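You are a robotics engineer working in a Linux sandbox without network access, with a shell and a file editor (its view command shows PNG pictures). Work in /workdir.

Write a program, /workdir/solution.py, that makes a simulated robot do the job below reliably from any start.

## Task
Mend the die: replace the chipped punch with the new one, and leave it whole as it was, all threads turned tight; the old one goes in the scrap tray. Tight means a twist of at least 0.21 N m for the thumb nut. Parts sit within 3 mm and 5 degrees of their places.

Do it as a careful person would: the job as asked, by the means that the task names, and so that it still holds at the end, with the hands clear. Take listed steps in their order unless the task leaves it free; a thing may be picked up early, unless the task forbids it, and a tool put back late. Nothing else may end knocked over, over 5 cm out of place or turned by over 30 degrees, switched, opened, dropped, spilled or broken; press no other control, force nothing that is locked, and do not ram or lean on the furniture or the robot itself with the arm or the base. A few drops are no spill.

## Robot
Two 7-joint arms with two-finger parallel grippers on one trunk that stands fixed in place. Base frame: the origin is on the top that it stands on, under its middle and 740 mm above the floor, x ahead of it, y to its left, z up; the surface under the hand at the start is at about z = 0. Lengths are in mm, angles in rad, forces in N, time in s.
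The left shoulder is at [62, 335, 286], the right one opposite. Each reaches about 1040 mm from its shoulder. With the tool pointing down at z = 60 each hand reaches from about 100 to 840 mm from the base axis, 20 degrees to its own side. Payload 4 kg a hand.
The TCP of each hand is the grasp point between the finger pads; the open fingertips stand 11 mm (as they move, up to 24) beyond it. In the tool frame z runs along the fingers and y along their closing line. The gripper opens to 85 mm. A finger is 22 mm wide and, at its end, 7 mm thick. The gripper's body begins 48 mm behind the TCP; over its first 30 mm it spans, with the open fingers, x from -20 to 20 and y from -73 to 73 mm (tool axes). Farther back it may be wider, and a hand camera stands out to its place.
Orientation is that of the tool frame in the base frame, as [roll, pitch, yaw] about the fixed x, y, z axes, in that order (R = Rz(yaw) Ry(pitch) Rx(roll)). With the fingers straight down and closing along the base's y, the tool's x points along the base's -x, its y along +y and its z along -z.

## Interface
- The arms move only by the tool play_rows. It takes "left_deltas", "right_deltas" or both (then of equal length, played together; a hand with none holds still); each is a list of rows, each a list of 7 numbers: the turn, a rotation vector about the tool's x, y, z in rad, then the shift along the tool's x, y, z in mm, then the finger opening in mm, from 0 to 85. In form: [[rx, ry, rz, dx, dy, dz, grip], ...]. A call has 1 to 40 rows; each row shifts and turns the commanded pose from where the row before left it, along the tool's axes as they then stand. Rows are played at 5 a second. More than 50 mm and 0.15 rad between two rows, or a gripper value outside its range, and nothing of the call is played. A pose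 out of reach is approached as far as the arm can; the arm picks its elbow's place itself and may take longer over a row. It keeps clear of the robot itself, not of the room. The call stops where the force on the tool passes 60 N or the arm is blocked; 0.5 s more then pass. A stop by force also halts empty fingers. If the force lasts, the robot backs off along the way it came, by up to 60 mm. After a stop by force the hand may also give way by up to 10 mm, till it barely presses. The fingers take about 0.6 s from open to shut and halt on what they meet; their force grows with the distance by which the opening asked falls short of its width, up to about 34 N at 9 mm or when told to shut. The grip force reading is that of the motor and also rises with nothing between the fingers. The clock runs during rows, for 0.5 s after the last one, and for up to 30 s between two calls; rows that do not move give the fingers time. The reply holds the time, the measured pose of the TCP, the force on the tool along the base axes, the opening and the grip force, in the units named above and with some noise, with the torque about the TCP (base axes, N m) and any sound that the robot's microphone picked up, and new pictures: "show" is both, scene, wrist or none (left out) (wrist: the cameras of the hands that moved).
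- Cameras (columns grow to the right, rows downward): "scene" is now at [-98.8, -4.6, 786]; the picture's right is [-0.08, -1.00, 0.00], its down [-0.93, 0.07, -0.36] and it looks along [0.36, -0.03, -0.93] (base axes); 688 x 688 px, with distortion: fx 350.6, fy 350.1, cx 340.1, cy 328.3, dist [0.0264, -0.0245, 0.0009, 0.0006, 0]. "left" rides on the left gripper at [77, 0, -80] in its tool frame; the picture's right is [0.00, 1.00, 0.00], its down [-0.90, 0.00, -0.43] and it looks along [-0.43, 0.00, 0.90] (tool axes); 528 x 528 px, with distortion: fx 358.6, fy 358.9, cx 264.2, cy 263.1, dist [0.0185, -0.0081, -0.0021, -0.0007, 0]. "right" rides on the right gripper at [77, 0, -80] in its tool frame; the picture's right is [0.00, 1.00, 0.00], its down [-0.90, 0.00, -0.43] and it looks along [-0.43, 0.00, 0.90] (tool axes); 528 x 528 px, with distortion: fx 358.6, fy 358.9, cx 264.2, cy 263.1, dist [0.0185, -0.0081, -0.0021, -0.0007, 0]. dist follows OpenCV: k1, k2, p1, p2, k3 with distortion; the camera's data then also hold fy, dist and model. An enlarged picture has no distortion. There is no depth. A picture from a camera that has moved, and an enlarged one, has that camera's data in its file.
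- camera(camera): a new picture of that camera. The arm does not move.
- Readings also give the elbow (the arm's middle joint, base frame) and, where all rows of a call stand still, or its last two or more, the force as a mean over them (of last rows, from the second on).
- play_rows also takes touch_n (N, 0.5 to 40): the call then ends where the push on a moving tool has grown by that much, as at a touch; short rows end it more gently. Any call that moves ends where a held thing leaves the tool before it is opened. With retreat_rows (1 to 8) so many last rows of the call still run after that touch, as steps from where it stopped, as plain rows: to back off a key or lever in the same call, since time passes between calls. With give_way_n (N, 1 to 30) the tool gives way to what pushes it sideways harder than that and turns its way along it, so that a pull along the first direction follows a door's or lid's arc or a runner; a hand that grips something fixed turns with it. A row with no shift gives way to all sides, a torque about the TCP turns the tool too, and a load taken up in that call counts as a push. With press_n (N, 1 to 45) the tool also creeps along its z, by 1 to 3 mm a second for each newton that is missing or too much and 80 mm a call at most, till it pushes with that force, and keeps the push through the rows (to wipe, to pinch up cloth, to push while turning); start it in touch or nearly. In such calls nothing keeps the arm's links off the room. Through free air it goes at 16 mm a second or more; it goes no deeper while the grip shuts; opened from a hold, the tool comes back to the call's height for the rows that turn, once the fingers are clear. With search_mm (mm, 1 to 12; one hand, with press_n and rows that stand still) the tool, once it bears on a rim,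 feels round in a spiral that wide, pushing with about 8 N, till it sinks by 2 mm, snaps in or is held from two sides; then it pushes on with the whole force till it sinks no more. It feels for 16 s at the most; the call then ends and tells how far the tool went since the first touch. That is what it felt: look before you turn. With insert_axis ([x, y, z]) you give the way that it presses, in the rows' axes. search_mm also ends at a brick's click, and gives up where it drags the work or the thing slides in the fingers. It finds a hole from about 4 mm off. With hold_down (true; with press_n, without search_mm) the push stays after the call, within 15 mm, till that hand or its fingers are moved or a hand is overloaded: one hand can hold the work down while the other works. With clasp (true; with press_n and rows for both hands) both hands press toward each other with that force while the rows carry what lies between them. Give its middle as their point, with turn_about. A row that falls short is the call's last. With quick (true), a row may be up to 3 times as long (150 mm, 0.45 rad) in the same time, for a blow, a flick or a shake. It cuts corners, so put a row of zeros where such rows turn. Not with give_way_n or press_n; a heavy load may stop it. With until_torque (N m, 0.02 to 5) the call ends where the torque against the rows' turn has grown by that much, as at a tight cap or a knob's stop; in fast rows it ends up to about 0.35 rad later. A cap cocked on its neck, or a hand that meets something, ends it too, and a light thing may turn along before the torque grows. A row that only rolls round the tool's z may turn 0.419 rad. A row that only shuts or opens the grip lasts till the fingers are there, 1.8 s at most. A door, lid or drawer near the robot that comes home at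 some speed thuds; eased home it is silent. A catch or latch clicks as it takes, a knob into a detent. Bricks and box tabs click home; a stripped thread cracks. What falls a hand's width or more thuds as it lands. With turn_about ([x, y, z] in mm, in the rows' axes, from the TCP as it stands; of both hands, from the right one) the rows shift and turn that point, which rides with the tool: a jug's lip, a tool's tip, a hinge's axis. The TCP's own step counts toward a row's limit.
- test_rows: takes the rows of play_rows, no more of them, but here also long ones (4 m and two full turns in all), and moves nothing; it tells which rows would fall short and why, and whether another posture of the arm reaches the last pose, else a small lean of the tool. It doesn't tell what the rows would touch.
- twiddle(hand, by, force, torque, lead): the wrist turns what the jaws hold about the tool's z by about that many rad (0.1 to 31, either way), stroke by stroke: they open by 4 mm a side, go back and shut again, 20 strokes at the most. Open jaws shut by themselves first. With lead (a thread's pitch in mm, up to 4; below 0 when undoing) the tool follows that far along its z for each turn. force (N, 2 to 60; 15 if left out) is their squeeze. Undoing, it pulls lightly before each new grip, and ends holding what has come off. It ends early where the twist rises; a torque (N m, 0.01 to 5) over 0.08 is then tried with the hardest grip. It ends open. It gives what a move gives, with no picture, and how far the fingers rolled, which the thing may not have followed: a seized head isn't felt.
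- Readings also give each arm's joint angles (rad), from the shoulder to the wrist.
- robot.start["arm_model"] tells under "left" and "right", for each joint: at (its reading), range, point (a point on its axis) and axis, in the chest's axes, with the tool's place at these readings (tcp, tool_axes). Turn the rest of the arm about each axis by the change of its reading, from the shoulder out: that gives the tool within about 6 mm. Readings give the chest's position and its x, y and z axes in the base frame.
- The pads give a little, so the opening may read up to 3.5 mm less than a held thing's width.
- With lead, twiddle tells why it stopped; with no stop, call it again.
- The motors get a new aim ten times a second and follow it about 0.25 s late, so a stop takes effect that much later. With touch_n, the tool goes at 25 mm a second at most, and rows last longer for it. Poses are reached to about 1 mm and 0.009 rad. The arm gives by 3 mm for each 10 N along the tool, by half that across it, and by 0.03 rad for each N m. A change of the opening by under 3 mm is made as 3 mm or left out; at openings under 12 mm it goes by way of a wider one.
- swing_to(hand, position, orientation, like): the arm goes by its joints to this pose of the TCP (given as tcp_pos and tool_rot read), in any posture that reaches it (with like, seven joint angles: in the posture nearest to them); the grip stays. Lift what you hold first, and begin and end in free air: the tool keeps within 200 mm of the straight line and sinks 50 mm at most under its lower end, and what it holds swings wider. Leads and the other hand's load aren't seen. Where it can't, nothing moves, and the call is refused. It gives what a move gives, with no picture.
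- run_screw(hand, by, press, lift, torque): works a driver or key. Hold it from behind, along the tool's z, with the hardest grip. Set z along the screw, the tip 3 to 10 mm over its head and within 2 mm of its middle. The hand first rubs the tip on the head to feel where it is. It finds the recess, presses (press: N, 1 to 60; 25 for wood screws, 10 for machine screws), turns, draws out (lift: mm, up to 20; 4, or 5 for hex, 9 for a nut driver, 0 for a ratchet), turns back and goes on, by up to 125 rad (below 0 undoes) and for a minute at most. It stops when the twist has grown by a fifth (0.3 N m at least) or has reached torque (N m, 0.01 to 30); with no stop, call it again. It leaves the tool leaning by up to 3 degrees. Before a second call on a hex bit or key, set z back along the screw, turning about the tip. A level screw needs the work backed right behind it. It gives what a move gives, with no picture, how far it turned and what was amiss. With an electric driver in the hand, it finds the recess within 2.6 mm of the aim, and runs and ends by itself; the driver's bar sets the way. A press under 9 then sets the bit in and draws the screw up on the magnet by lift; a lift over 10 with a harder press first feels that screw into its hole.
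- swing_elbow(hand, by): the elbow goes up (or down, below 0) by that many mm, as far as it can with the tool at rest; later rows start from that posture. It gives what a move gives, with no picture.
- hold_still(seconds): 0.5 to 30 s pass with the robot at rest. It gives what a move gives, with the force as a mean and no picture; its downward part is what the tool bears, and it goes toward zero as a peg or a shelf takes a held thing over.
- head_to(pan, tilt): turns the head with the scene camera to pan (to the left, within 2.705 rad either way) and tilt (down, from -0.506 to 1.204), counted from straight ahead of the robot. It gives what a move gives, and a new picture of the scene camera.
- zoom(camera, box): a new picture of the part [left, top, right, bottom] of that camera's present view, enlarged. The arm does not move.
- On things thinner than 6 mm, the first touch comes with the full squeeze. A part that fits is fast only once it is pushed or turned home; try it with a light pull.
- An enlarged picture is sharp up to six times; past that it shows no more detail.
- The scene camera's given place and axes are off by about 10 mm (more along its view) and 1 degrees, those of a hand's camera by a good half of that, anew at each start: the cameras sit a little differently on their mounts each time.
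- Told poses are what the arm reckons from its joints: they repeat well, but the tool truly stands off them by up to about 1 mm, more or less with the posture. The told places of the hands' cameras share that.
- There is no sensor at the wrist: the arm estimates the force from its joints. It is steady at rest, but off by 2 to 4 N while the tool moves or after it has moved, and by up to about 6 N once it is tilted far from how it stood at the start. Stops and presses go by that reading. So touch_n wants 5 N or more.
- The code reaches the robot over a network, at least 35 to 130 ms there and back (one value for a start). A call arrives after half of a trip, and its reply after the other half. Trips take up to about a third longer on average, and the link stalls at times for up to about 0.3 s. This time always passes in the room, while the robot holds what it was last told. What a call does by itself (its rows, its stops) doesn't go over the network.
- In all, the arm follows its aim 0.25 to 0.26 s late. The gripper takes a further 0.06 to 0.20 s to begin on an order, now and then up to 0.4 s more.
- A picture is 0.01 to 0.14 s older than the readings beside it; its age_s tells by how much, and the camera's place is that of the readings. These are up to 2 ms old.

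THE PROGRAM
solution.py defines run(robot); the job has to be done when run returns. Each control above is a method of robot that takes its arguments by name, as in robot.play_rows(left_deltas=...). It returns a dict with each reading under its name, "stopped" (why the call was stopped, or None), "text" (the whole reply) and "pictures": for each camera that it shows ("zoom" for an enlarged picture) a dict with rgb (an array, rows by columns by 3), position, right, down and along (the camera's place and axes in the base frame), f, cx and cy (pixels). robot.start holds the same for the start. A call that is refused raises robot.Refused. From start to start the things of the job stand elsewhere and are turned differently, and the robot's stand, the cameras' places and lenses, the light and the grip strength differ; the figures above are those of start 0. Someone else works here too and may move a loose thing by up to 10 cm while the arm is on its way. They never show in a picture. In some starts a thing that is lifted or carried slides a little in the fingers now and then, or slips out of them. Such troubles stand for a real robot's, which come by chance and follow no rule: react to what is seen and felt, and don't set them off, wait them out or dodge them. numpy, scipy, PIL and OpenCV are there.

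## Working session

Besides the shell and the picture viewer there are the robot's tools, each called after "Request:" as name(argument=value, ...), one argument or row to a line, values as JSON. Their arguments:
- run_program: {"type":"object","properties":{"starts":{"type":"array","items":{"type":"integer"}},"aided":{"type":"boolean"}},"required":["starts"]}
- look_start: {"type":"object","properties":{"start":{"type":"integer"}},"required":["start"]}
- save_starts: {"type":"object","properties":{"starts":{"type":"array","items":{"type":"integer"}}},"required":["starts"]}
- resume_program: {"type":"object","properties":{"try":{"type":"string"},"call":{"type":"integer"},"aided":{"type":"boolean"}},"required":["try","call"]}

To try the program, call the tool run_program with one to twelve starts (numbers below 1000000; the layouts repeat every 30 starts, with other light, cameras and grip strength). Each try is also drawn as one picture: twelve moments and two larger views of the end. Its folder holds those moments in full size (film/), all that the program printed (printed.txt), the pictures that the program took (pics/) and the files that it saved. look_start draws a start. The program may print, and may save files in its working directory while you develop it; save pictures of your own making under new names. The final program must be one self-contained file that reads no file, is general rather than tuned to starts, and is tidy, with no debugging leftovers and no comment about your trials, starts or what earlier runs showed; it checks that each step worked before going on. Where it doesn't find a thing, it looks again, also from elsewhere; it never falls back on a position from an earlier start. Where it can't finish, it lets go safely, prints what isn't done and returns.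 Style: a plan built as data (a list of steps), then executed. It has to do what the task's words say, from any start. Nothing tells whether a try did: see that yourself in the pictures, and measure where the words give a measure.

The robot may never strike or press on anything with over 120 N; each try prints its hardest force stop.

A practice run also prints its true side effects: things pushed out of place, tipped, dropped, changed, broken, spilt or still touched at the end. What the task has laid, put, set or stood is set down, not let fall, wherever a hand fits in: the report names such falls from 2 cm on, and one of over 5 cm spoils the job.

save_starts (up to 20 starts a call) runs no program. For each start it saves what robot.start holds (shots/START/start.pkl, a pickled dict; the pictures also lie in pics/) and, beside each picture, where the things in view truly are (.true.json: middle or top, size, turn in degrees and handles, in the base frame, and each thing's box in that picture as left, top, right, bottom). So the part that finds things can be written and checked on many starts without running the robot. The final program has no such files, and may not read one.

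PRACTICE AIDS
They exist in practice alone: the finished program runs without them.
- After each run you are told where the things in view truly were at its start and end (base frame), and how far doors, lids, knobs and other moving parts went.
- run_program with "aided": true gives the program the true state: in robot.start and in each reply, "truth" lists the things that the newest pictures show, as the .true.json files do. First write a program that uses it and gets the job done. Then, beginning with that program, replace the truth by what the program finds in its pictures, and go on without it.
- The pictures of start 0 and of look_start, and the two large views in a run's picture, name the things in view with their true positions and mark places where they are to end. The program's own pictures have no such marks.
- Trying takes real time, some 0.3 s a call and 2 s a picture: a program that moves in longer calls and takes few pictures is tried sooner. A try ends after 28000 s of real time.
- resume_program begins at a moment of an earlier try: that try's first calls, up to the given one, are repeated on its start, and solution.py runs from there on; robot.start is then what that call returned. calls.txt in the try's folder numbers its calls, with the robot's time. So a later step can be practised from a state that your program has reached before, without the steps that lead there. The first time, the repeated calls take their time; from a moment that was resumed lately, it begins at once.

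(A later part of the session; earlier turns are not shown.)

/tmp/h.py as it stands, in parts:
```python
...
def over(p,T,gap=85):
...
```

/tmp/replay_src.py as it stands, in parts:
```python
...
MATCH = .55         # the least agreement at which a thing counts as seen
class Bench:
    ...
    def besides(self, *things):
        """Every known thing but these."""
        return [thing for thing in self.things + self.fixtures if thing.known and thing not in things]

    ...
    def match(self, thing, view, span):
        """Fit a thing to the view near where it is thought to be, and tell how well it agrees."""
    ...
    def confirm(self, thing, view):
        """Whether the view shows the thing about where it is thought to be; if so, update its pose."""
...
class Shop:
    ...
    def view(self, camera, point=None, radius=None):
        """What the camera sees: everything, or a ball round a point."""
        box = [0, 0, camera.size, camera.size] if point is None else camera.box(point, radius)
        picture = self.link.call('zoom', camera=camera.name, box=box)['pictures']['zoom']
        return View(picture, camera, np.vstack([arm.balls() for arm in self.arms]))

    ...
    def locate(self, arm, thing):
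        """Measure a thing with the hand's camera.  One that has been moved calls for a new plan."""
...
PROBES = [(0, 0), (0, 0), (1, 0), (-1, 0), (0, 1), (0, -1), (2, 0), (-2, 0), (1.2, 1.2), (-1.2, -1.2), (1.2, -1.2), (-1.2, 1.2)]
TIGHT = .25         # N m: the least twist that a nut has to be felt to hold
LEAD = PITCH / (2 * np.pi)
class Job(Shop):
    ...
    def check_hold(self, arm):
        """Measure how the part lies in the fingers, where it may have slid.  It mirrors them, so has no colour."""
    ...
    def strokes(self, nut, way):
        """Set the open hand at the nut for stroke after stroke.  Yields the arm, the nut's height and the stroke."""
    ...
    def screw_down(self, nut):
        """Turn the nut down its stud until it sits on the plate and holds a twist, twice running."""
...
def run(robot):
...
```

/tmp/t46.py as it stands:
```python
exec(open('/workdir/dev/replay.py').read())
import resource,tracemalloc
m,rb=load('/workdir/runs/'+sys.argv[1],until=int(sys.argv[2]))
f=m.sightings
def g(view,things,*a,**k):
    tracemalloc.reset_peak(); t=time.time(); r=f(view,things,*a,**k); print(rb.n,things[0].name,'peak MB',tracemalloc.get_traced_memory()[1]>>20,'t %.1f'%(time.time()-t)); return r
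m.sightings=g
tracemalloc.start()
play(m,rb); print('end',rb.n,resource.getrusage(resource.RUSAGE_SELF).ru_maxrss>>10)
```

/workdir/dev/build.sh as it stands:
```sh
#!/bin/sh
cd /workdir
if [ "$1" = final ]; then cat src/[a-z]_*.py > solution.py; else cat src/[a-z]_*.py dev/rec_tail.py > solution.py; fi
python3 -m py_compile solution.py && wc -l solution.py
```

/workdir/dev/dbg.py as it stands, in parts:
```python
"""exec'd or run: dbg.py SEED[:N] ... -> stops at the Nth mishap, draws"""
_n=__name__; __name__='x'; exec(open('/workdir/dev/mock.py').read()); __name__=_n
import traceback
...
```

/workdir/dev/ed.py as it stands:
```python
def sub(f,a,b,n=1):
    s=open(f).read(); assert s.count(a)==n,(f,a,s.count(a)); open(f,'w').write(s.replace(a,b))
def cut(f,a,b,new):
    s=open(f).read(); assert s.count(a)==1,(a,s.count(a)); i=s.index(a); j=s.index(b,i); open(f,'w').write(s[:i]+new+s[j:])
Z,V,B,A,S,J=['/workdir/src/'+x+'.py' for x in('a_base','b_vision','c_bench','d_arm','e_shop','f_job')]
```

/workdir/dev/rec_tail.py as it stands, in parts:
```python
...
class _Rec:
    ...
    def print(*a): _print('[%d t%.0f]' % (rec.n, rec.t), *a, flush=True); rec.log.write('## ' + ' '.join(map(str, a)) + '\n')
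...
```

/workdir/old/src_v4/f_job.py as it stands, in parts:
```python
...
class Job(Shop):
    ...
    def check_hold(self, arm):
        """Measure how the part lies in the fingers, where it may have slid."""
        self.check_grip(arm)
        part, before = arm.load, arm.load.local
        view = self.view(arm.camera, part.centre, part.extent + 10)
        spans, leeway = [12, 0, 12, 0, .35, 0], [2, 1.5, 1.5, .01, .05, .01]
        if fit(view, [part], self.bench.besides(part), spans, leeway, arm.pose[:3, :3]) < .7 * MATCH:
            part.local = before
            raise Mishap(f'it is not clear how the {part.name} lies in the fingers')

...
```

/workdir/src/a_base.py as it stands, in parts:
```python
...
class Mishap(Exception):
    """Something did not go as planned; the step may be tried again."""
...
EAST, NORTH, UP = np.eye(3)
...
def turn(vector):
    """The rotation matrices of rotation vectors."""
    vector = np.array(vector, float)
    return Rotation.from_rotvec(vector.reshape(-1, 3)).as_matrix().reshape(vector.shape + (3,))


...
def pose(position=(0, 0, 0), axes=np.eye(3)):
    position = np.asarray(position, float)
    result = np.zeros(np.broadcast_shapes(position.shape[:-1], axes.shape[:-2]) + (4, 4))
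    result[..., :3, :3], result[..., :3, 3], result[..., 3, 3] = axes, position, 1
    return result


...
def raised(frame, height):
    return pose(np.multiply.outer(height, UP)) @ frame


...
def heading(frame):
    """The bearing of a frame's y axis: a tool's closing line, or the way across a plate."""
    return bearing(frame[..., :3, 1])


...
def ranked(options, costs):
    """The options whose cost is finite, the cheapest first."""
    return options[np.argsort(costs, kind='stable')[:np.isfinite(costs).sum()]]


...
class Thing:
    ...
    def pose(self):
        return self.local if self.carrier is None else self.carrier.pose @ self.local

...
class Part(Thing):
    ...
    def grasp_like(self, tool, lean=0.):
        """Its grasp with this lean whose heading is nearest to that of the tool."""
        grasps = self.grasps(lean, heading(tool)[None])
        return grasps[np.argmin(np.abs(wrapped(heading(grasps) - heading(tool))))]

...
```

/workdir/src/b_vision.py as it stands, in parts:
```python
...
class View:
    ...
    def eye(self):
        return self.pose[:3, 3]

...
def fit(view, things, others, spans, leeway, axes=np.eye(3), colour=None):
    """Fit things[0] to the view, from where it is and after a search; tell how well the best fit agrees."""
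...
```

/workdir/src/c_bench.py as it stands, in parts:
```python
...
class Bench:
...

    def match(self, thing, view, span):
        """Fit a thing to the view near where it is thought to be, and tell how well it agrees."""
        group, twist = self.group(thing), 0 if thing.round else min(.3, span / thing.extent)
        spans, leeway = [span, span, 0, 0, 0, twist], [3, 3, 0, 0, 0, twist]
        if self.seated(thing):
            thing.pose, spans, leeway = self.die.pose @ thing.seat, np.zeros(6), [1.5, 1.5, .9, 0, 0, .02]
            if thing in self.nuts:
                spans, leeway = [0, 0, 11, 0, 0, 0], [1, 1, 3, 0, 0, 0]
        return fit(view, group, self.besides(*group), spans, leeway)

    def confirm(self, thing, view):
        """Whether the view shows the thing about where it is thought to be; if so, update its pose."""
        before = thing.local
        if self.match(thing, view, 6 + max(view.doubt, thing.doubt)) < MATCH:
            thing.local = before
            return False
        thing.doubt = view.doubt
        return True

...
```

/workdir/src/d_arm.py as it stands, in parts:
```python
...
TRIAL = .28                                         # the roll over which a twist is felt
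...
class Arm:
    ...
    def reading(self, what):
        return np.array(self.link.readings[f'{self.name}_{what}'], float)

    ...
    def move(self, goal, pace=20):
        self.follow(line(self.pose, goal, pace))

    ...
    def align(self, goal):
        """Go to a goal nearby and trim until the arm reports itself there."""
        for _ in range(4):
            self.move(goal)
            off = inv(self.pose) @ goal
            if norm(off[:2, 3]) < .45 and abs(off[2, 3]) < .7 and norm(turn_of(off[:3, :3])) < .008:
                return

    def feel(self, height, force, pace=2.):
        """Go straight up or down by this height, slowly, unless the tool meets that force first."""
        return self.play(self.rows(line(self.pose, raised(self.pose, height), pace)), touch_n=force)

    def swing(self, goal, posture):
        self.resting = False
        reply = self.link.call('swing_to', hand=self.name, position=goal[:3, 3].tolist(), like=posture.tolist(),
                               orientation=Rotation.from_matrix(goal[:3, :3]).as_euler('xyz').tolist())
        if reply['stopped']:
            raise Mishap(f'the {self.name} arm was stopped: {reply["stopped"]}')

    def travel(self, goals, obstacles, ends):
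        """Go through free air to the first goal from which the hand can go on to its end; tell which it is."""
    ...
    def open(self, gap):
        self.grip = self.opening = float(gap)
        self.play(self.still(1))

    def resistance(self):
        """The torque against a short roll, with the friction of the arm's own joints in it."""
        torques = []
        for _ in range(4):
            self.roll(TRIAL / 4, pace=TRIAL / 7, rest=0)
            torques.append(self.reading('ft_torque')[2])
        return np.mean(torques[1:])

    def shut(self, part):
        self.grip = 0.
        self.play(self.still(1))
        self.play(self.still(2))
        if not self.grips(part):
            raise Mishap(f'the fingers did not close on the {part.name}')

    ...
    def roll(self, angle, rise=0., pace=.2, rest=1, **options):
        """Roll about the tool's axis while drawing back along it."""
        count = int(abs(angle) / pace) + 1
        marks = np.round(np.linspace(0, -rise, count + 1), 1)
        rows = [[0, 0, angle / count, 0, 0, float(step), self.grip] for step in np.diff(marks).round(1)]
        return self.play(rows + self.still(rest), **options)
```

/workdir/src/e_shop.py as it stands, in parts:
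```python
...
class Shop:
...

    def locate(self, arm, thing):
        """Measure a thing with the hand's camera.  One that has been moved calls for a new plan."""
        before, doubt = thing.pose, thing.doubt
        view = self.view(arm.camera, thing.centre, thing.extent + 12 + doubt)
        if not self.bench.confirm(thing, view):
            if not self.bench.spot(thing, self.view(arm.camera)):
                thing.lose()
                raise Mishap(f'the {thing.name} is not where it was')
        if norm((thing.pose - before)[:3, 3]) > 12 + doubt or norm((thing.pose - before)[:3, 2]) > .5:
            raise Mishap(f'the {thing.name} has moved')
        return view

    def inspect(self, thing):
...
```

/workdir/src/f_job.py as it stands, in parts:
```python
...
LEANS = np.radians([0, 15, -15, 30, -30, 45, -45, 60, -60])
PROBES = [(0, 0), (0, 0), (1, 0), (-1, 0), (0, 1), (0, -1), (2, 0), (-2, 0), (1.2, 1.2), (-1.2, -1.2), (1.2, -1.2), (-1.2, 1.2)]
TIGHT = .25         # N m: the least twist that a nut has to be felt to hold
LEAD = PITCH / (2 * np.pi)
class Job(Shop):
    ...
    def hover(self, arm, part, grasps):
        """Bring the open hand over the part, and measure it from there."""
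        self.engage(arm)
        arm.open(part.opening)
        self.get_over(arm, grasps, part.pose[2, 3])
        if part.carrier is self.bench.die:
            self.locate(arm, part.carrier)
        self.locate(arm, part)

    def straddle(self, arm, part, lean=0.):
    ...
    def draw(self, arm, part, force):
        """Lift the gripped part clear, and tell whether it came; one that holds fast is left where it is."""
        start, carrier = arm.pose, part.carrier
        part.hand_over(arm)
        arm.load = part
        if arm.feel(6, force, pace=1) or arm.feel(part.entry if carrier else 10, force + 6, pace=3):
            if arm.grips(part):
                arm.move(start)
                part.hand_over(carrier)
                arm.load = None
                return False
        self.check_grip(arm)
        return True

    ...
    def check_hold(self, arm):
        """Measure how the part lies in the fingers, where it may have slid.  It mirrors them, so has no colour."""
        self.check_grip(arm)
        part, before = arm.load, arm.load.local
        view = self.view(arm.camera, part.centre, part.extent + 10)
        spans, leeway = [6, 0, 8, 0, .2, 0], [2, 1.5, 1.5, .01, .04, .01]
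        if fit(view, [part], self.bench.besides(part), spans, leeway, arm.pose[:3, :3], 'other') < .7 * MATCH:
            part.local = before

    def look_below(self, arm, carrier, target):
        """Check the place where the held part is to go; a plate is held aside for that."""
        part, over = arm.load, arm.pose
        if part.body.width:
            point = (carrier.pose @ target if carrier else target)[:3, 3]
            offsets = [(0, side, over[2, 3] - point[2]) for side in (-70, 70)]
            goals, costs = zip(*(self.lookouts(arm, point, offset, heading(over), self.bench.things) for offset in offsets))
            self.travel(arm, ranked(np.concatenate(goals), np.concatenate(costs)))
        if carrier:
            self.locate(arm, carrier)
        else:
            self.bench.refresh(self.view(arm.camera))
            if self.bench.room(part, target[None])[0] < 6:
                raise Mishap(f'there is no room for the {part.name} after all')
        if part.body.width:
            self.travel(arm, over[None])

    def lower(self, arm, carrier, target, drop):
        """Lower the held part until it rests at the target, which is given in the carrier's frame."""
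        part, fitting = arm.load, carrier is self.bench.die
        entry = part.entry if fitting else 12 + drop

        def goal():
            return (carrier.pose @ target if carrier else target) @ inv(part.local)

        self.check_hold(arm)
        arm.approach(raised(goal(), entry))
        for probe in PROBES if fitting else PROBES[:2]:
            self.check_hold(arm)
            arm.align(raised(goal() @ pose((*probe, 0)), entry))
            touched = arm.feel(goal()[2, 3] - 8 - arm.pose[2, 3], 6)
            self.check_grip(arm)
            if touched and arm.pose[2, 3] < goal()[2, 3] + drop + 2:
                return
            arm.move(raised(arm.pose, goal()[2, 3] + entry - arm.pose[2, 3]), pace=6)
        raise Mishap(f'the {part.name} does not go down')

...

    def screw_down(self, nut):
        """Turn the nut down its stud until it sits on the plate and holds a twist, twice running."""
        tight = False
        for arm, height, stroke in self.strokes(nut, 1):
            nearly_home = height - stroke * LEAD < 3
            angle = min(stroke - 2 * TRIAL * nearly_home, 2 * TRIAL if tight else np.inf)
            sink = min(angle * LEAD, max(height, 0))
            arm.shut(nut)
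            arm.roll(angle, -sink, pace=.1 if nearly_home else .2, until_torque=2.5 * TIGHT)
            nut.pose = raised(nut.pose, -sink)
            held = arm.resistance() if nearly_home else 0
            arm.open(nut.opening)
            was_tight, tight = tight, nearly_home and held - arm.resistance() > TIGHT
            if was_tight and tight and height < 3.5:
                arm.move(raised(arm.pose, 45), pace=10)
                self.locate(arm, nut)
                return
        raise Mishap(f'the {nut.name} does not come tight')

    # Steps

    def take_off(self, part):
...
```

```bash
cd /workdir; cat > /tmp/e3.py <<'E'
exec(open('/workdir/dev/ed.py').read())
sub(A,'''    def swing(self, goal, posture):''','''    def lift(self, height, force, pace):
        """Whether the hand rises by this height against less than that force.  A stretched arm may just bend."""
        goal = self.pose[2, 3] + height
        return not self.feel(height, force, pace) and self.pose[2, 3] > goal - 4.5

    def swing(self, goal, posture):''')
sub(J,"if arm.feel(6, force, pace=1) or arm.feel(part.entry if carrier else 10, force + 6, pace=3):",
      "if not (arm.lift(6, force, pace=1) and arm.lift(part.entry if carrier else 10, force + 6, pace=3)):")
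cut(A,"    def resistance(self):","    def shut(",'''    def torques(self):
        """The torque about the tool's axis along a short roll, with the friction of the arm's own joints in it."""
        torques = []
        for _ in range(4):
            self.roll(TRIAL / 4, pace=TRIAL / 7, rest=0)
            torques.append(self.reading('ft_torque')[2])
        return torques

''')
cut(J,"    def screw_down(","    # Steps",'''    def screw_down(self, nut):
        """Turn the nut down its stud until it sits on the plate and has held a twist in two strokes."""
        firm = 0
        for arm, height, stroke in self.strokes(nut, 1):
            nearly_home = height - stroke * LEAD < 3
            angle = min(stroke - 2 * TRIAL * nearly_home, 2 * TRIAL if firm else np.inf)
            sink = min(angle * LEAD, max(height, 0))
            arm.shut(nut)
            arm.roll(angle, -sink, pace=.1 if nearly_home else .2, until_torque=1.8 * TIGHT)
            nut.pose = raised(nut.pose, -sink)
            peak = max(arm.reading('ft_torque')[2], *arm.torques()) if nearly_home else 0
            arm.open(nut.opening)
            if nearly_home and peak - np.mean(arm.torques()) > TIGHT:
                firm += 1
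            if firm >= 2 and height < 3.5:
                arm.move(raised(arm.pose, 45), pace=10)
                self.locate(arm, nut)
                return
        raise Mishap(f'the {nut.name} does not come tight')

''')
sub(J,"TIGHT = .25         # N m: the least twist that a nut has to be felt to hold",
      "TIGHT = .35         # N m: the twist that a nut must be felt to hold, which is 0.21 and a margin for noise")
E
python3 /tmp/e3.py; sed -n 109,150p dev/mock.py | cut -c1-200
```

```text
    def play_rows(s,touch_n=None,until_torque=None,**k):
        s.calls['play']+=1; (key,rows),=k.items(); h=key[:-7]; b=s.b; stopped=None; s.t+=.6
        if not 0<len(rows)<=40: raise Refused('rows')
        for r in rows:
            if norm(r[3:6])>50 or norm(r[:3])>(.419 if norm(r[:2])==0 and norm(r[3:6])==0 else .15 if norm(r[:2])>0 else .21): raise AssertionError('long row %s'%r)
        for r in rows:
            r=np.array(r,float); s.t+=max(.2,norm(r[3:6])/25*bool(touch_n))
            if abs(r[6]-s.gap[h])>1 and not(s.held[h] and r[6]<s.gap[h]): s.t+=.6; s.fingers(h,r[6])
            if not r[:6].any(): continue
            n=int(norm(r[3:6])/.7)+1 if touch_n else 1; T0=s.cmd[h]
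            for j in range(1,n+1):
                T=T0@pose(r[3:6]*j/n,turn(r[:3]*j/n)); p=s.held[h]
                q,e=s.ik(h,s.q[h],T,2 if n>1 else 3)
                if e>.005: s.note('SHORT %s %.3f'%(h,e)); stopped='blocked'; break
                if p and s.threaded(p):
                    if s.h[p]>=THREAD-1e-6 and abs(r[2])<1e-2 and T[2,3]>s.told[h][2,3]+.2:
                        me=s
                        class C: known=True; pose=property(lambda _:me.true(h))
                        p.hand_over(C())
                    elif touch_n and T[2,3]>s.told[h][2,3]: stopped='touch'; break
                    else:
                        a=r[2]/n
                        if s.h[p]<=0 and(a>0 or s.wound[p]>0): s.wound[p]=np.clip(s.wound[p]+3*a,0,.3+.1*(s.b.die.pose[0,3]%2)); s.tq[h]=s.wound[p]*(a>0)
                        else: s.h[p]=np.clip(s.h[p]-a*LEAD,0,THREAD)
                        p.local=pose((*p.seat[:2,3],98+s.h[p]))
                        if until_torque and s.tq[h]>until_torque: stopped='torque'
                elif p:
                    P=s.true(h,T)@p.local; z=s.floor(p,P)
                    if P[2,3]<z-.3 and P[2,3]<p.pose[2,3]-1e-3:
                        if not touch_n: s.note('RAM %s %.0f %.0f'%(p.name,P[2,3],z))
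                        elif z>p.seat[2,3]+1 and z>20: s.note('blocked %s'%p.name)
                        stopped='touch'; break
                    stopped=s.carrying(h,p,P,not touch_n)
                if j==n or touch_n:
                    name,d=s.hits(h,q,T)
                    if d<-.3 and touch_n and d<s.hits(h,s.q[h],s.told[h])[1]: s.note('touch %s'%name); stopped='touch'; break
                    if d<-1: s.note('HIT %s %s %.0f'%(h,name,d))
                s.q[h],s.told[h],s.cmd[h]=q,T,T
                if stopped: break
            if stopped: s.cmd[h]=s.told[h]; break
            s.mover(h)
        return s.reply(stopped)
```

```bash
cd /workdir; cat > /tmp/e4.py <<'E'
exec(open('/workdir/dev/ed.py').read())
sub('/workdir/dev/mock.py',".3+.1*(s.b.die.pose[0,3]%2)",".45+.1*(s.b.die.pose[0,3]%2)")
sub(B,"def match(self, thing, view, span):","def match(self, thing, view, span, colour=None):")
sub(B,"return fit(view, group, self.besides(*group), spans, leeway)","return fit(view, group, self.besides(*group), spans, leeway, colour=colour)")
sub(B,"def confirm(self, thing, view):","def confirm(self, thing, view, colour=None):")
sub(B,"6 + max(view.doubt, thing.doubt)) < MATCH","6 + max(view.doubt, thing.doubt), colour) < MATCH")
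sub(S,"def locate(self, arm, thing):","def locate(self, arm, thing, colour=None):")
sub(S,"        if not self.bench.confirm(thing, view):\n            if not self.bench.spot","        if not self.bench.confirm(thing, view, colour):\n            if not self.bench.spot")
sub(S,"            raise Mishap(f'the {thing.name} has moved')\n        return view\n","            raise Mishap(f'the {thing.name} has moved')\n")
sub(J,"""        self.locate(arm, part)
        grasp = part.grasp_like(arm.pose, lean)""","""        self.locate(arm, part, MIRRORING)
        grasp = part.grasp_like(arm.pose, lean)""")
sub(J,"""            self.locate(arm, nut)
            arm.align(nut.grasp_like""","""            self.locate(arm, nut, MIRRORING)
            arm.align(nut.grasp_like""")
sub(J,'''where it may have slid.  It mirrors them, so has no colour."""''','''where it may have slid."""''')
sub(J,"arm.pose[:3, :3], 'other') <","arm.pose[:3, :3], MIRRORING) <")
cut(J,"PROBES = ","TIGHT =",'''PROBES = np.array([(0, 0, 0), (0, 0, 0), (0, 0, .02), (0, 0, -.02), (1, 0, 0), (-1, 0, 0), (0, 1, 0), (0, -1, 0),
                   (2, 0, 0), (-2, 0, 0), (1.2, 1.2, 0), (-1.2, -1.2, 0), (1.2, -1.2, 0), (-1.2, 1.2, 0),
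                   (3, 0, 0), (-3, 0, 0)])      # the shifts and turns with which a part is offered to the die
MIRRORING = 'other'     # the colour of a part close to the hand, which it mirrors
''')
sub(J,"""        for probe in PROBES if fitting else PROBES[:2]:
            self.check_hold(arm)
            arm.align(raised(goal() @ pose((*probe, 0)), entry))
""","""        for x, y, twist in PROBES if fitting else PROBES[:2]:
            self.check_hold(arm)
            arm.align(raised(goal(pose((x, y, 0), turn(twist * UP))), entry))
""")
sub(J,"""        def goal():
            return (carrier.pose @ target if carrier else target) @ inv(part.local)
""","""        def goal(probe=np.eye(4)):
            return (carrier.pose @ target if carrier else target) @ probe @ inv(part.local)
""")
sub(J,"""        entry = part.entry if fitting else 12 + drop
""","""        entry = part.entry if fitting else 12 + drop
        drop = 9 if fitting and part.body.flanks else drop      # a punch that far in slides home by itself
""")
sub(J,"""            offsets = [(0, side, over[2, 3] - point[2]) for side in (-70, 70)]
            goals, costs = zip(*(self.lookouts(arm, point, offset, heading(over), self.bench.things) for offset in offsets))
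            self.travel(arm, ranked(np.concatenate(goals), np.concatenate(costs)))
""","""            goals, costs = [], []
            for side in (-100, 100, -70, 70):
                offset = 0, side, over[2, 3] - point[2]
                lookouts, cost = self.lookouts(arm, point, offset, heading(over), self.bench.things)
                goals.append(lookouts)
                costs.append(cost - abs(side))
            self.travel(arm, ranked(np.concatenate(goals), np.concatenate(costs)))
""")
E
python3 /tmp/e4.py; grep -n "self.locate(" src/*.py | grep "= self" ; cat dev/t8.py; cat dev/harvest.py
```

```text
"""usage: t8.py least runs... : scores and errors of locate / check_hold views with the present code"""
exec(open('/workdir/dev/vlib.py').read())
import collections, multiprocessing as mp
NAME={'die':'die base','new punch':'punch','first nut':'thumb nut','second nut':'thumb nut'}
MID={'die':57,'new punch':22,'chipped punch':22,'first nut':7.5,'second nut':7.5,'shank plate':18.3,'backing plate':9,'scrap tray':13}
def err(t,truth):
    c=[x for x in truth if x['name']==NAME.get(t.name,t.name) and 'centre' in x]
    if not c or t.name not in MID: return None
    p=t.pose[:3,3]+MID[t.name]*t.pose[:3,2]; x=min(c,key=lambda x:norm(p-x['centre']))
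    return norm(p[:2]-x['centre'][:2]),p[2]-x['centre'][2],np.degrees(np.arccos(min(1,t.pose[2,2])))-x['tilt']
def one(run):
    out=[]
    for e in dataset(run):
        fn=e['fn'].split('<')[0]
        if e['cam']=='scene' or not e['who'] or fn not in('locate','check_hold') or e['doubt']>2: continue
        if fn=='locate' and 'strokes' in e['fn'] and e['n']%3: continue
        b=bench_of(e['before']); v=view_of(e); t=b[e['who']]; g=b.group(t); o=b.besides(*g); e0=err(t,e['truth'])
        if e0 is None or e0[0]>8+t.doubt: continue
        if fn=='check_hold': col='other'; sc=fit(v,[t],o,[6,0,8,0,.2,0],[2,1.5,1.5,.01,.04,.01],e['tool'][:3,:3],col)
        else: col=None; sc=b.match(t,v,6+max(v.doubt,t.doubt))
        er=err(t,e['truth']); c=colouring(v,g,o,col); im=None
        if sc<float(sys.argv[1]) or er[0]>2.6 or abs(er[1])>2.6 or abs(er[2])>3.5:
            im=cv2.resize(draw(v,g,o),(380,380))
            cv2.putText(im,'%s %d %s'%(run[-2:],e['n'],t.name),(5,16),0,.5,(255,255,0),1); cv2.putText(im,'%.2f c%.2f e%.1f %.1f %.0f'%(sc,c,*er),(5,34),0,.5,(255,255,0),1)
        out.append((fn,t.name.replace('first ','').replace('second ',''),sc,c,er,im))
    return out
R=sum(mp.Pool(2).map(one,sys.argv[2:],1),[]); S=collections.defaultdict(list)
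for r in R: S[r[:2]].append((r[2],r[3],r[4][0],abs(r[4][1]),abs(r[4][2])))
for k,x in sorted(S.items()):
    x=np.array(x); print('%-28s%4d'%(' '.join(k),len(x)),'score',np.percentile(x[:,0],[0,2,50]),'col',np.percentile(x[:,1],[0,2,50]),'xy',np.percentile(x[:,2],[50,98,100]),'z',np.percentile(x[:,3],[50,100]),'tilt',np.percentile(x[:,4],[50,100]))
ims=[r[5] for r in R if r[5] is not None]; print(len(ims))
if ims: sheet(ims[::1+len(ims)//21][:20],5)
"""harvest the views of a run with the beliefs before and after each: data/<run>.pkl"""
exec(open('/workdir/dev/replay.py').read())
def snap(b):
    return dict(things={t.name:dict(pose=t.pose.copy(),known=t.known,doubt=t.doubt,carrier=None if t.carrier is None else t.carrier.name) for t in b.things},
        top=None if b.top is None else(b.top.body.length,b.top.body.width,b.top.pose),walls=[w.pose for w in b.walls],columns=[f.pose[:3,3] for f in b.fixtures[2:4]])
for d in sys.argv[1:]:
    m,rb=load(d); m.print=lambda *a:None; out=[]
    def v(r,shop,cam,*a):
        fn=[]; f=sys._getframe(2); who=f.f_locals.get('thing',f.f_locals.get('part',f.f_locals.get('die')))
        while f and f.f_code.co_name!='perform': fn.append(f.f_code.co_name); f=f.f_back
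        p=rb.R[rb.n][2]['pictures']['zoom']
        out.append(dict(n=rb.n,who=who and who.name,cam=cam.name,pic=p,corr=cam.correction.copy(),doubt=cam.doubt,balls=np.vstack([x.balls() for x in shop.arms]),fn='<'.join(fn),before=snap(shop.bench),truth=rb.truth,tool=cam.arm.pose if cam.arm else None))
    wrap(m.Shop,'view',v)
    c=m.Link.call
    def call(s,*a,**k):
        if out and 'after' not in out[-1]: out[-1]['after']=snap(rb.job.bench)
        return c(s,*a,**k)
    m.Link.call=call
    play(m,rb); out[-1].setdefault('after',snap(rb.job.bench))
    pickle.dump(out,open('/workdir/data/'+os.path.basename(d)+'.pkl','wb')); print(d,len(out))
```

```bash
cd /workdir; export OMP_NUM_THREADS=1 OPENBLAS_NUM_THREADS=1; dev/build.sh; python3 /tmp/t46.py 017_start46 100 | head -3; sed -i "s/until=int(sys.argv\[2\]))/until=int(sys.argv[2]),current=True)/" /tmp/t46.py; python3 /tmp/t46.py 017_start46 100; cat dev/all.sh; (/usr/bin/time -v python3 dev/mock.py 14 2>&1 | grep -i "maximum res\|^14" & /usr/bin/time -v python3 dev/mock.py 11 2>&1 | grep -i "maximum res\|^11"; wait)
```

```text
1848 solution.py
[0] look round
2 die peak MB 191 t 0.4
2 leaflet peak MB 275 t 0.3
[0] look round
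2 die peak MB 28 t 0.2
2 leaflet peak MB 28 t 0.2
2 scrap tray peak MB 25 t 0.1
2 rack peak MB 72 t 0.9
10 die peak MB 31 t 0.2
10 leaflet peak MB 27 t 0.2
10 scrap tray peak MB 25 t 0.1
10 rack peak MB 81 t 1.0
[10] take stock of the bench
end 10 185
#!/bin/bash
# usage: all.sh OUT flags seeds...
export OMP_NUM_THREADS=1 OPENBLAS_NUM_THREADS=1; cd /workdir; out=$1; fl=$2; shift 2
printf '%s\n' "$@" | xargs -P2 -I{} python3 dev/mock.py {} $fl > $out 2>&1
```

```bash
cd /workdir; export OMP_NUM_THREADS=1 OPENBLAS_NUM_THREADS=1; cat > /tmp/rss.py <<'E'
import subprocess,sys,resource
print(subprocess.run(sys.argv[1:],capture_output=True,text=True).stdout[-400:],'RSS',resource.getrusage(resource.RUSAGE_CHILDREN).ru_maxrss>>10)
E
python3 /tmp/rss.py python3 dev/mock.py 14 & python3 /tmp/rss.py python3 dev/mock.py 11; wait; python3 /tmp/rss.py python3 dev/mock.py 10 & python3 /tmp/rss.py python3 dev/mock.py 23; wait
```

```text
11 ok [] t 1271 real 65 {'zoom': 139, 'swing': 102, 'test': 56, 'play': 433} [] []
 RSS 249
14 ok [] t 1431 real 72 {'zoom': 165, 'swing': 101, 'test': 49, 'play': 607} [(680, 'LOADHIT new punch rack')] []
 RSS 252
10 ok [] t 1201 real 66 {'zoom': 139, 'swing': 65, 'test': 54, 'play': 447} [] []
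 RSS 248
23 ok [] t 1467 real 69 {'zoom': 158, 'swing': 109, 'test': 54, 'play': 597} [] []
 RSS 246
```

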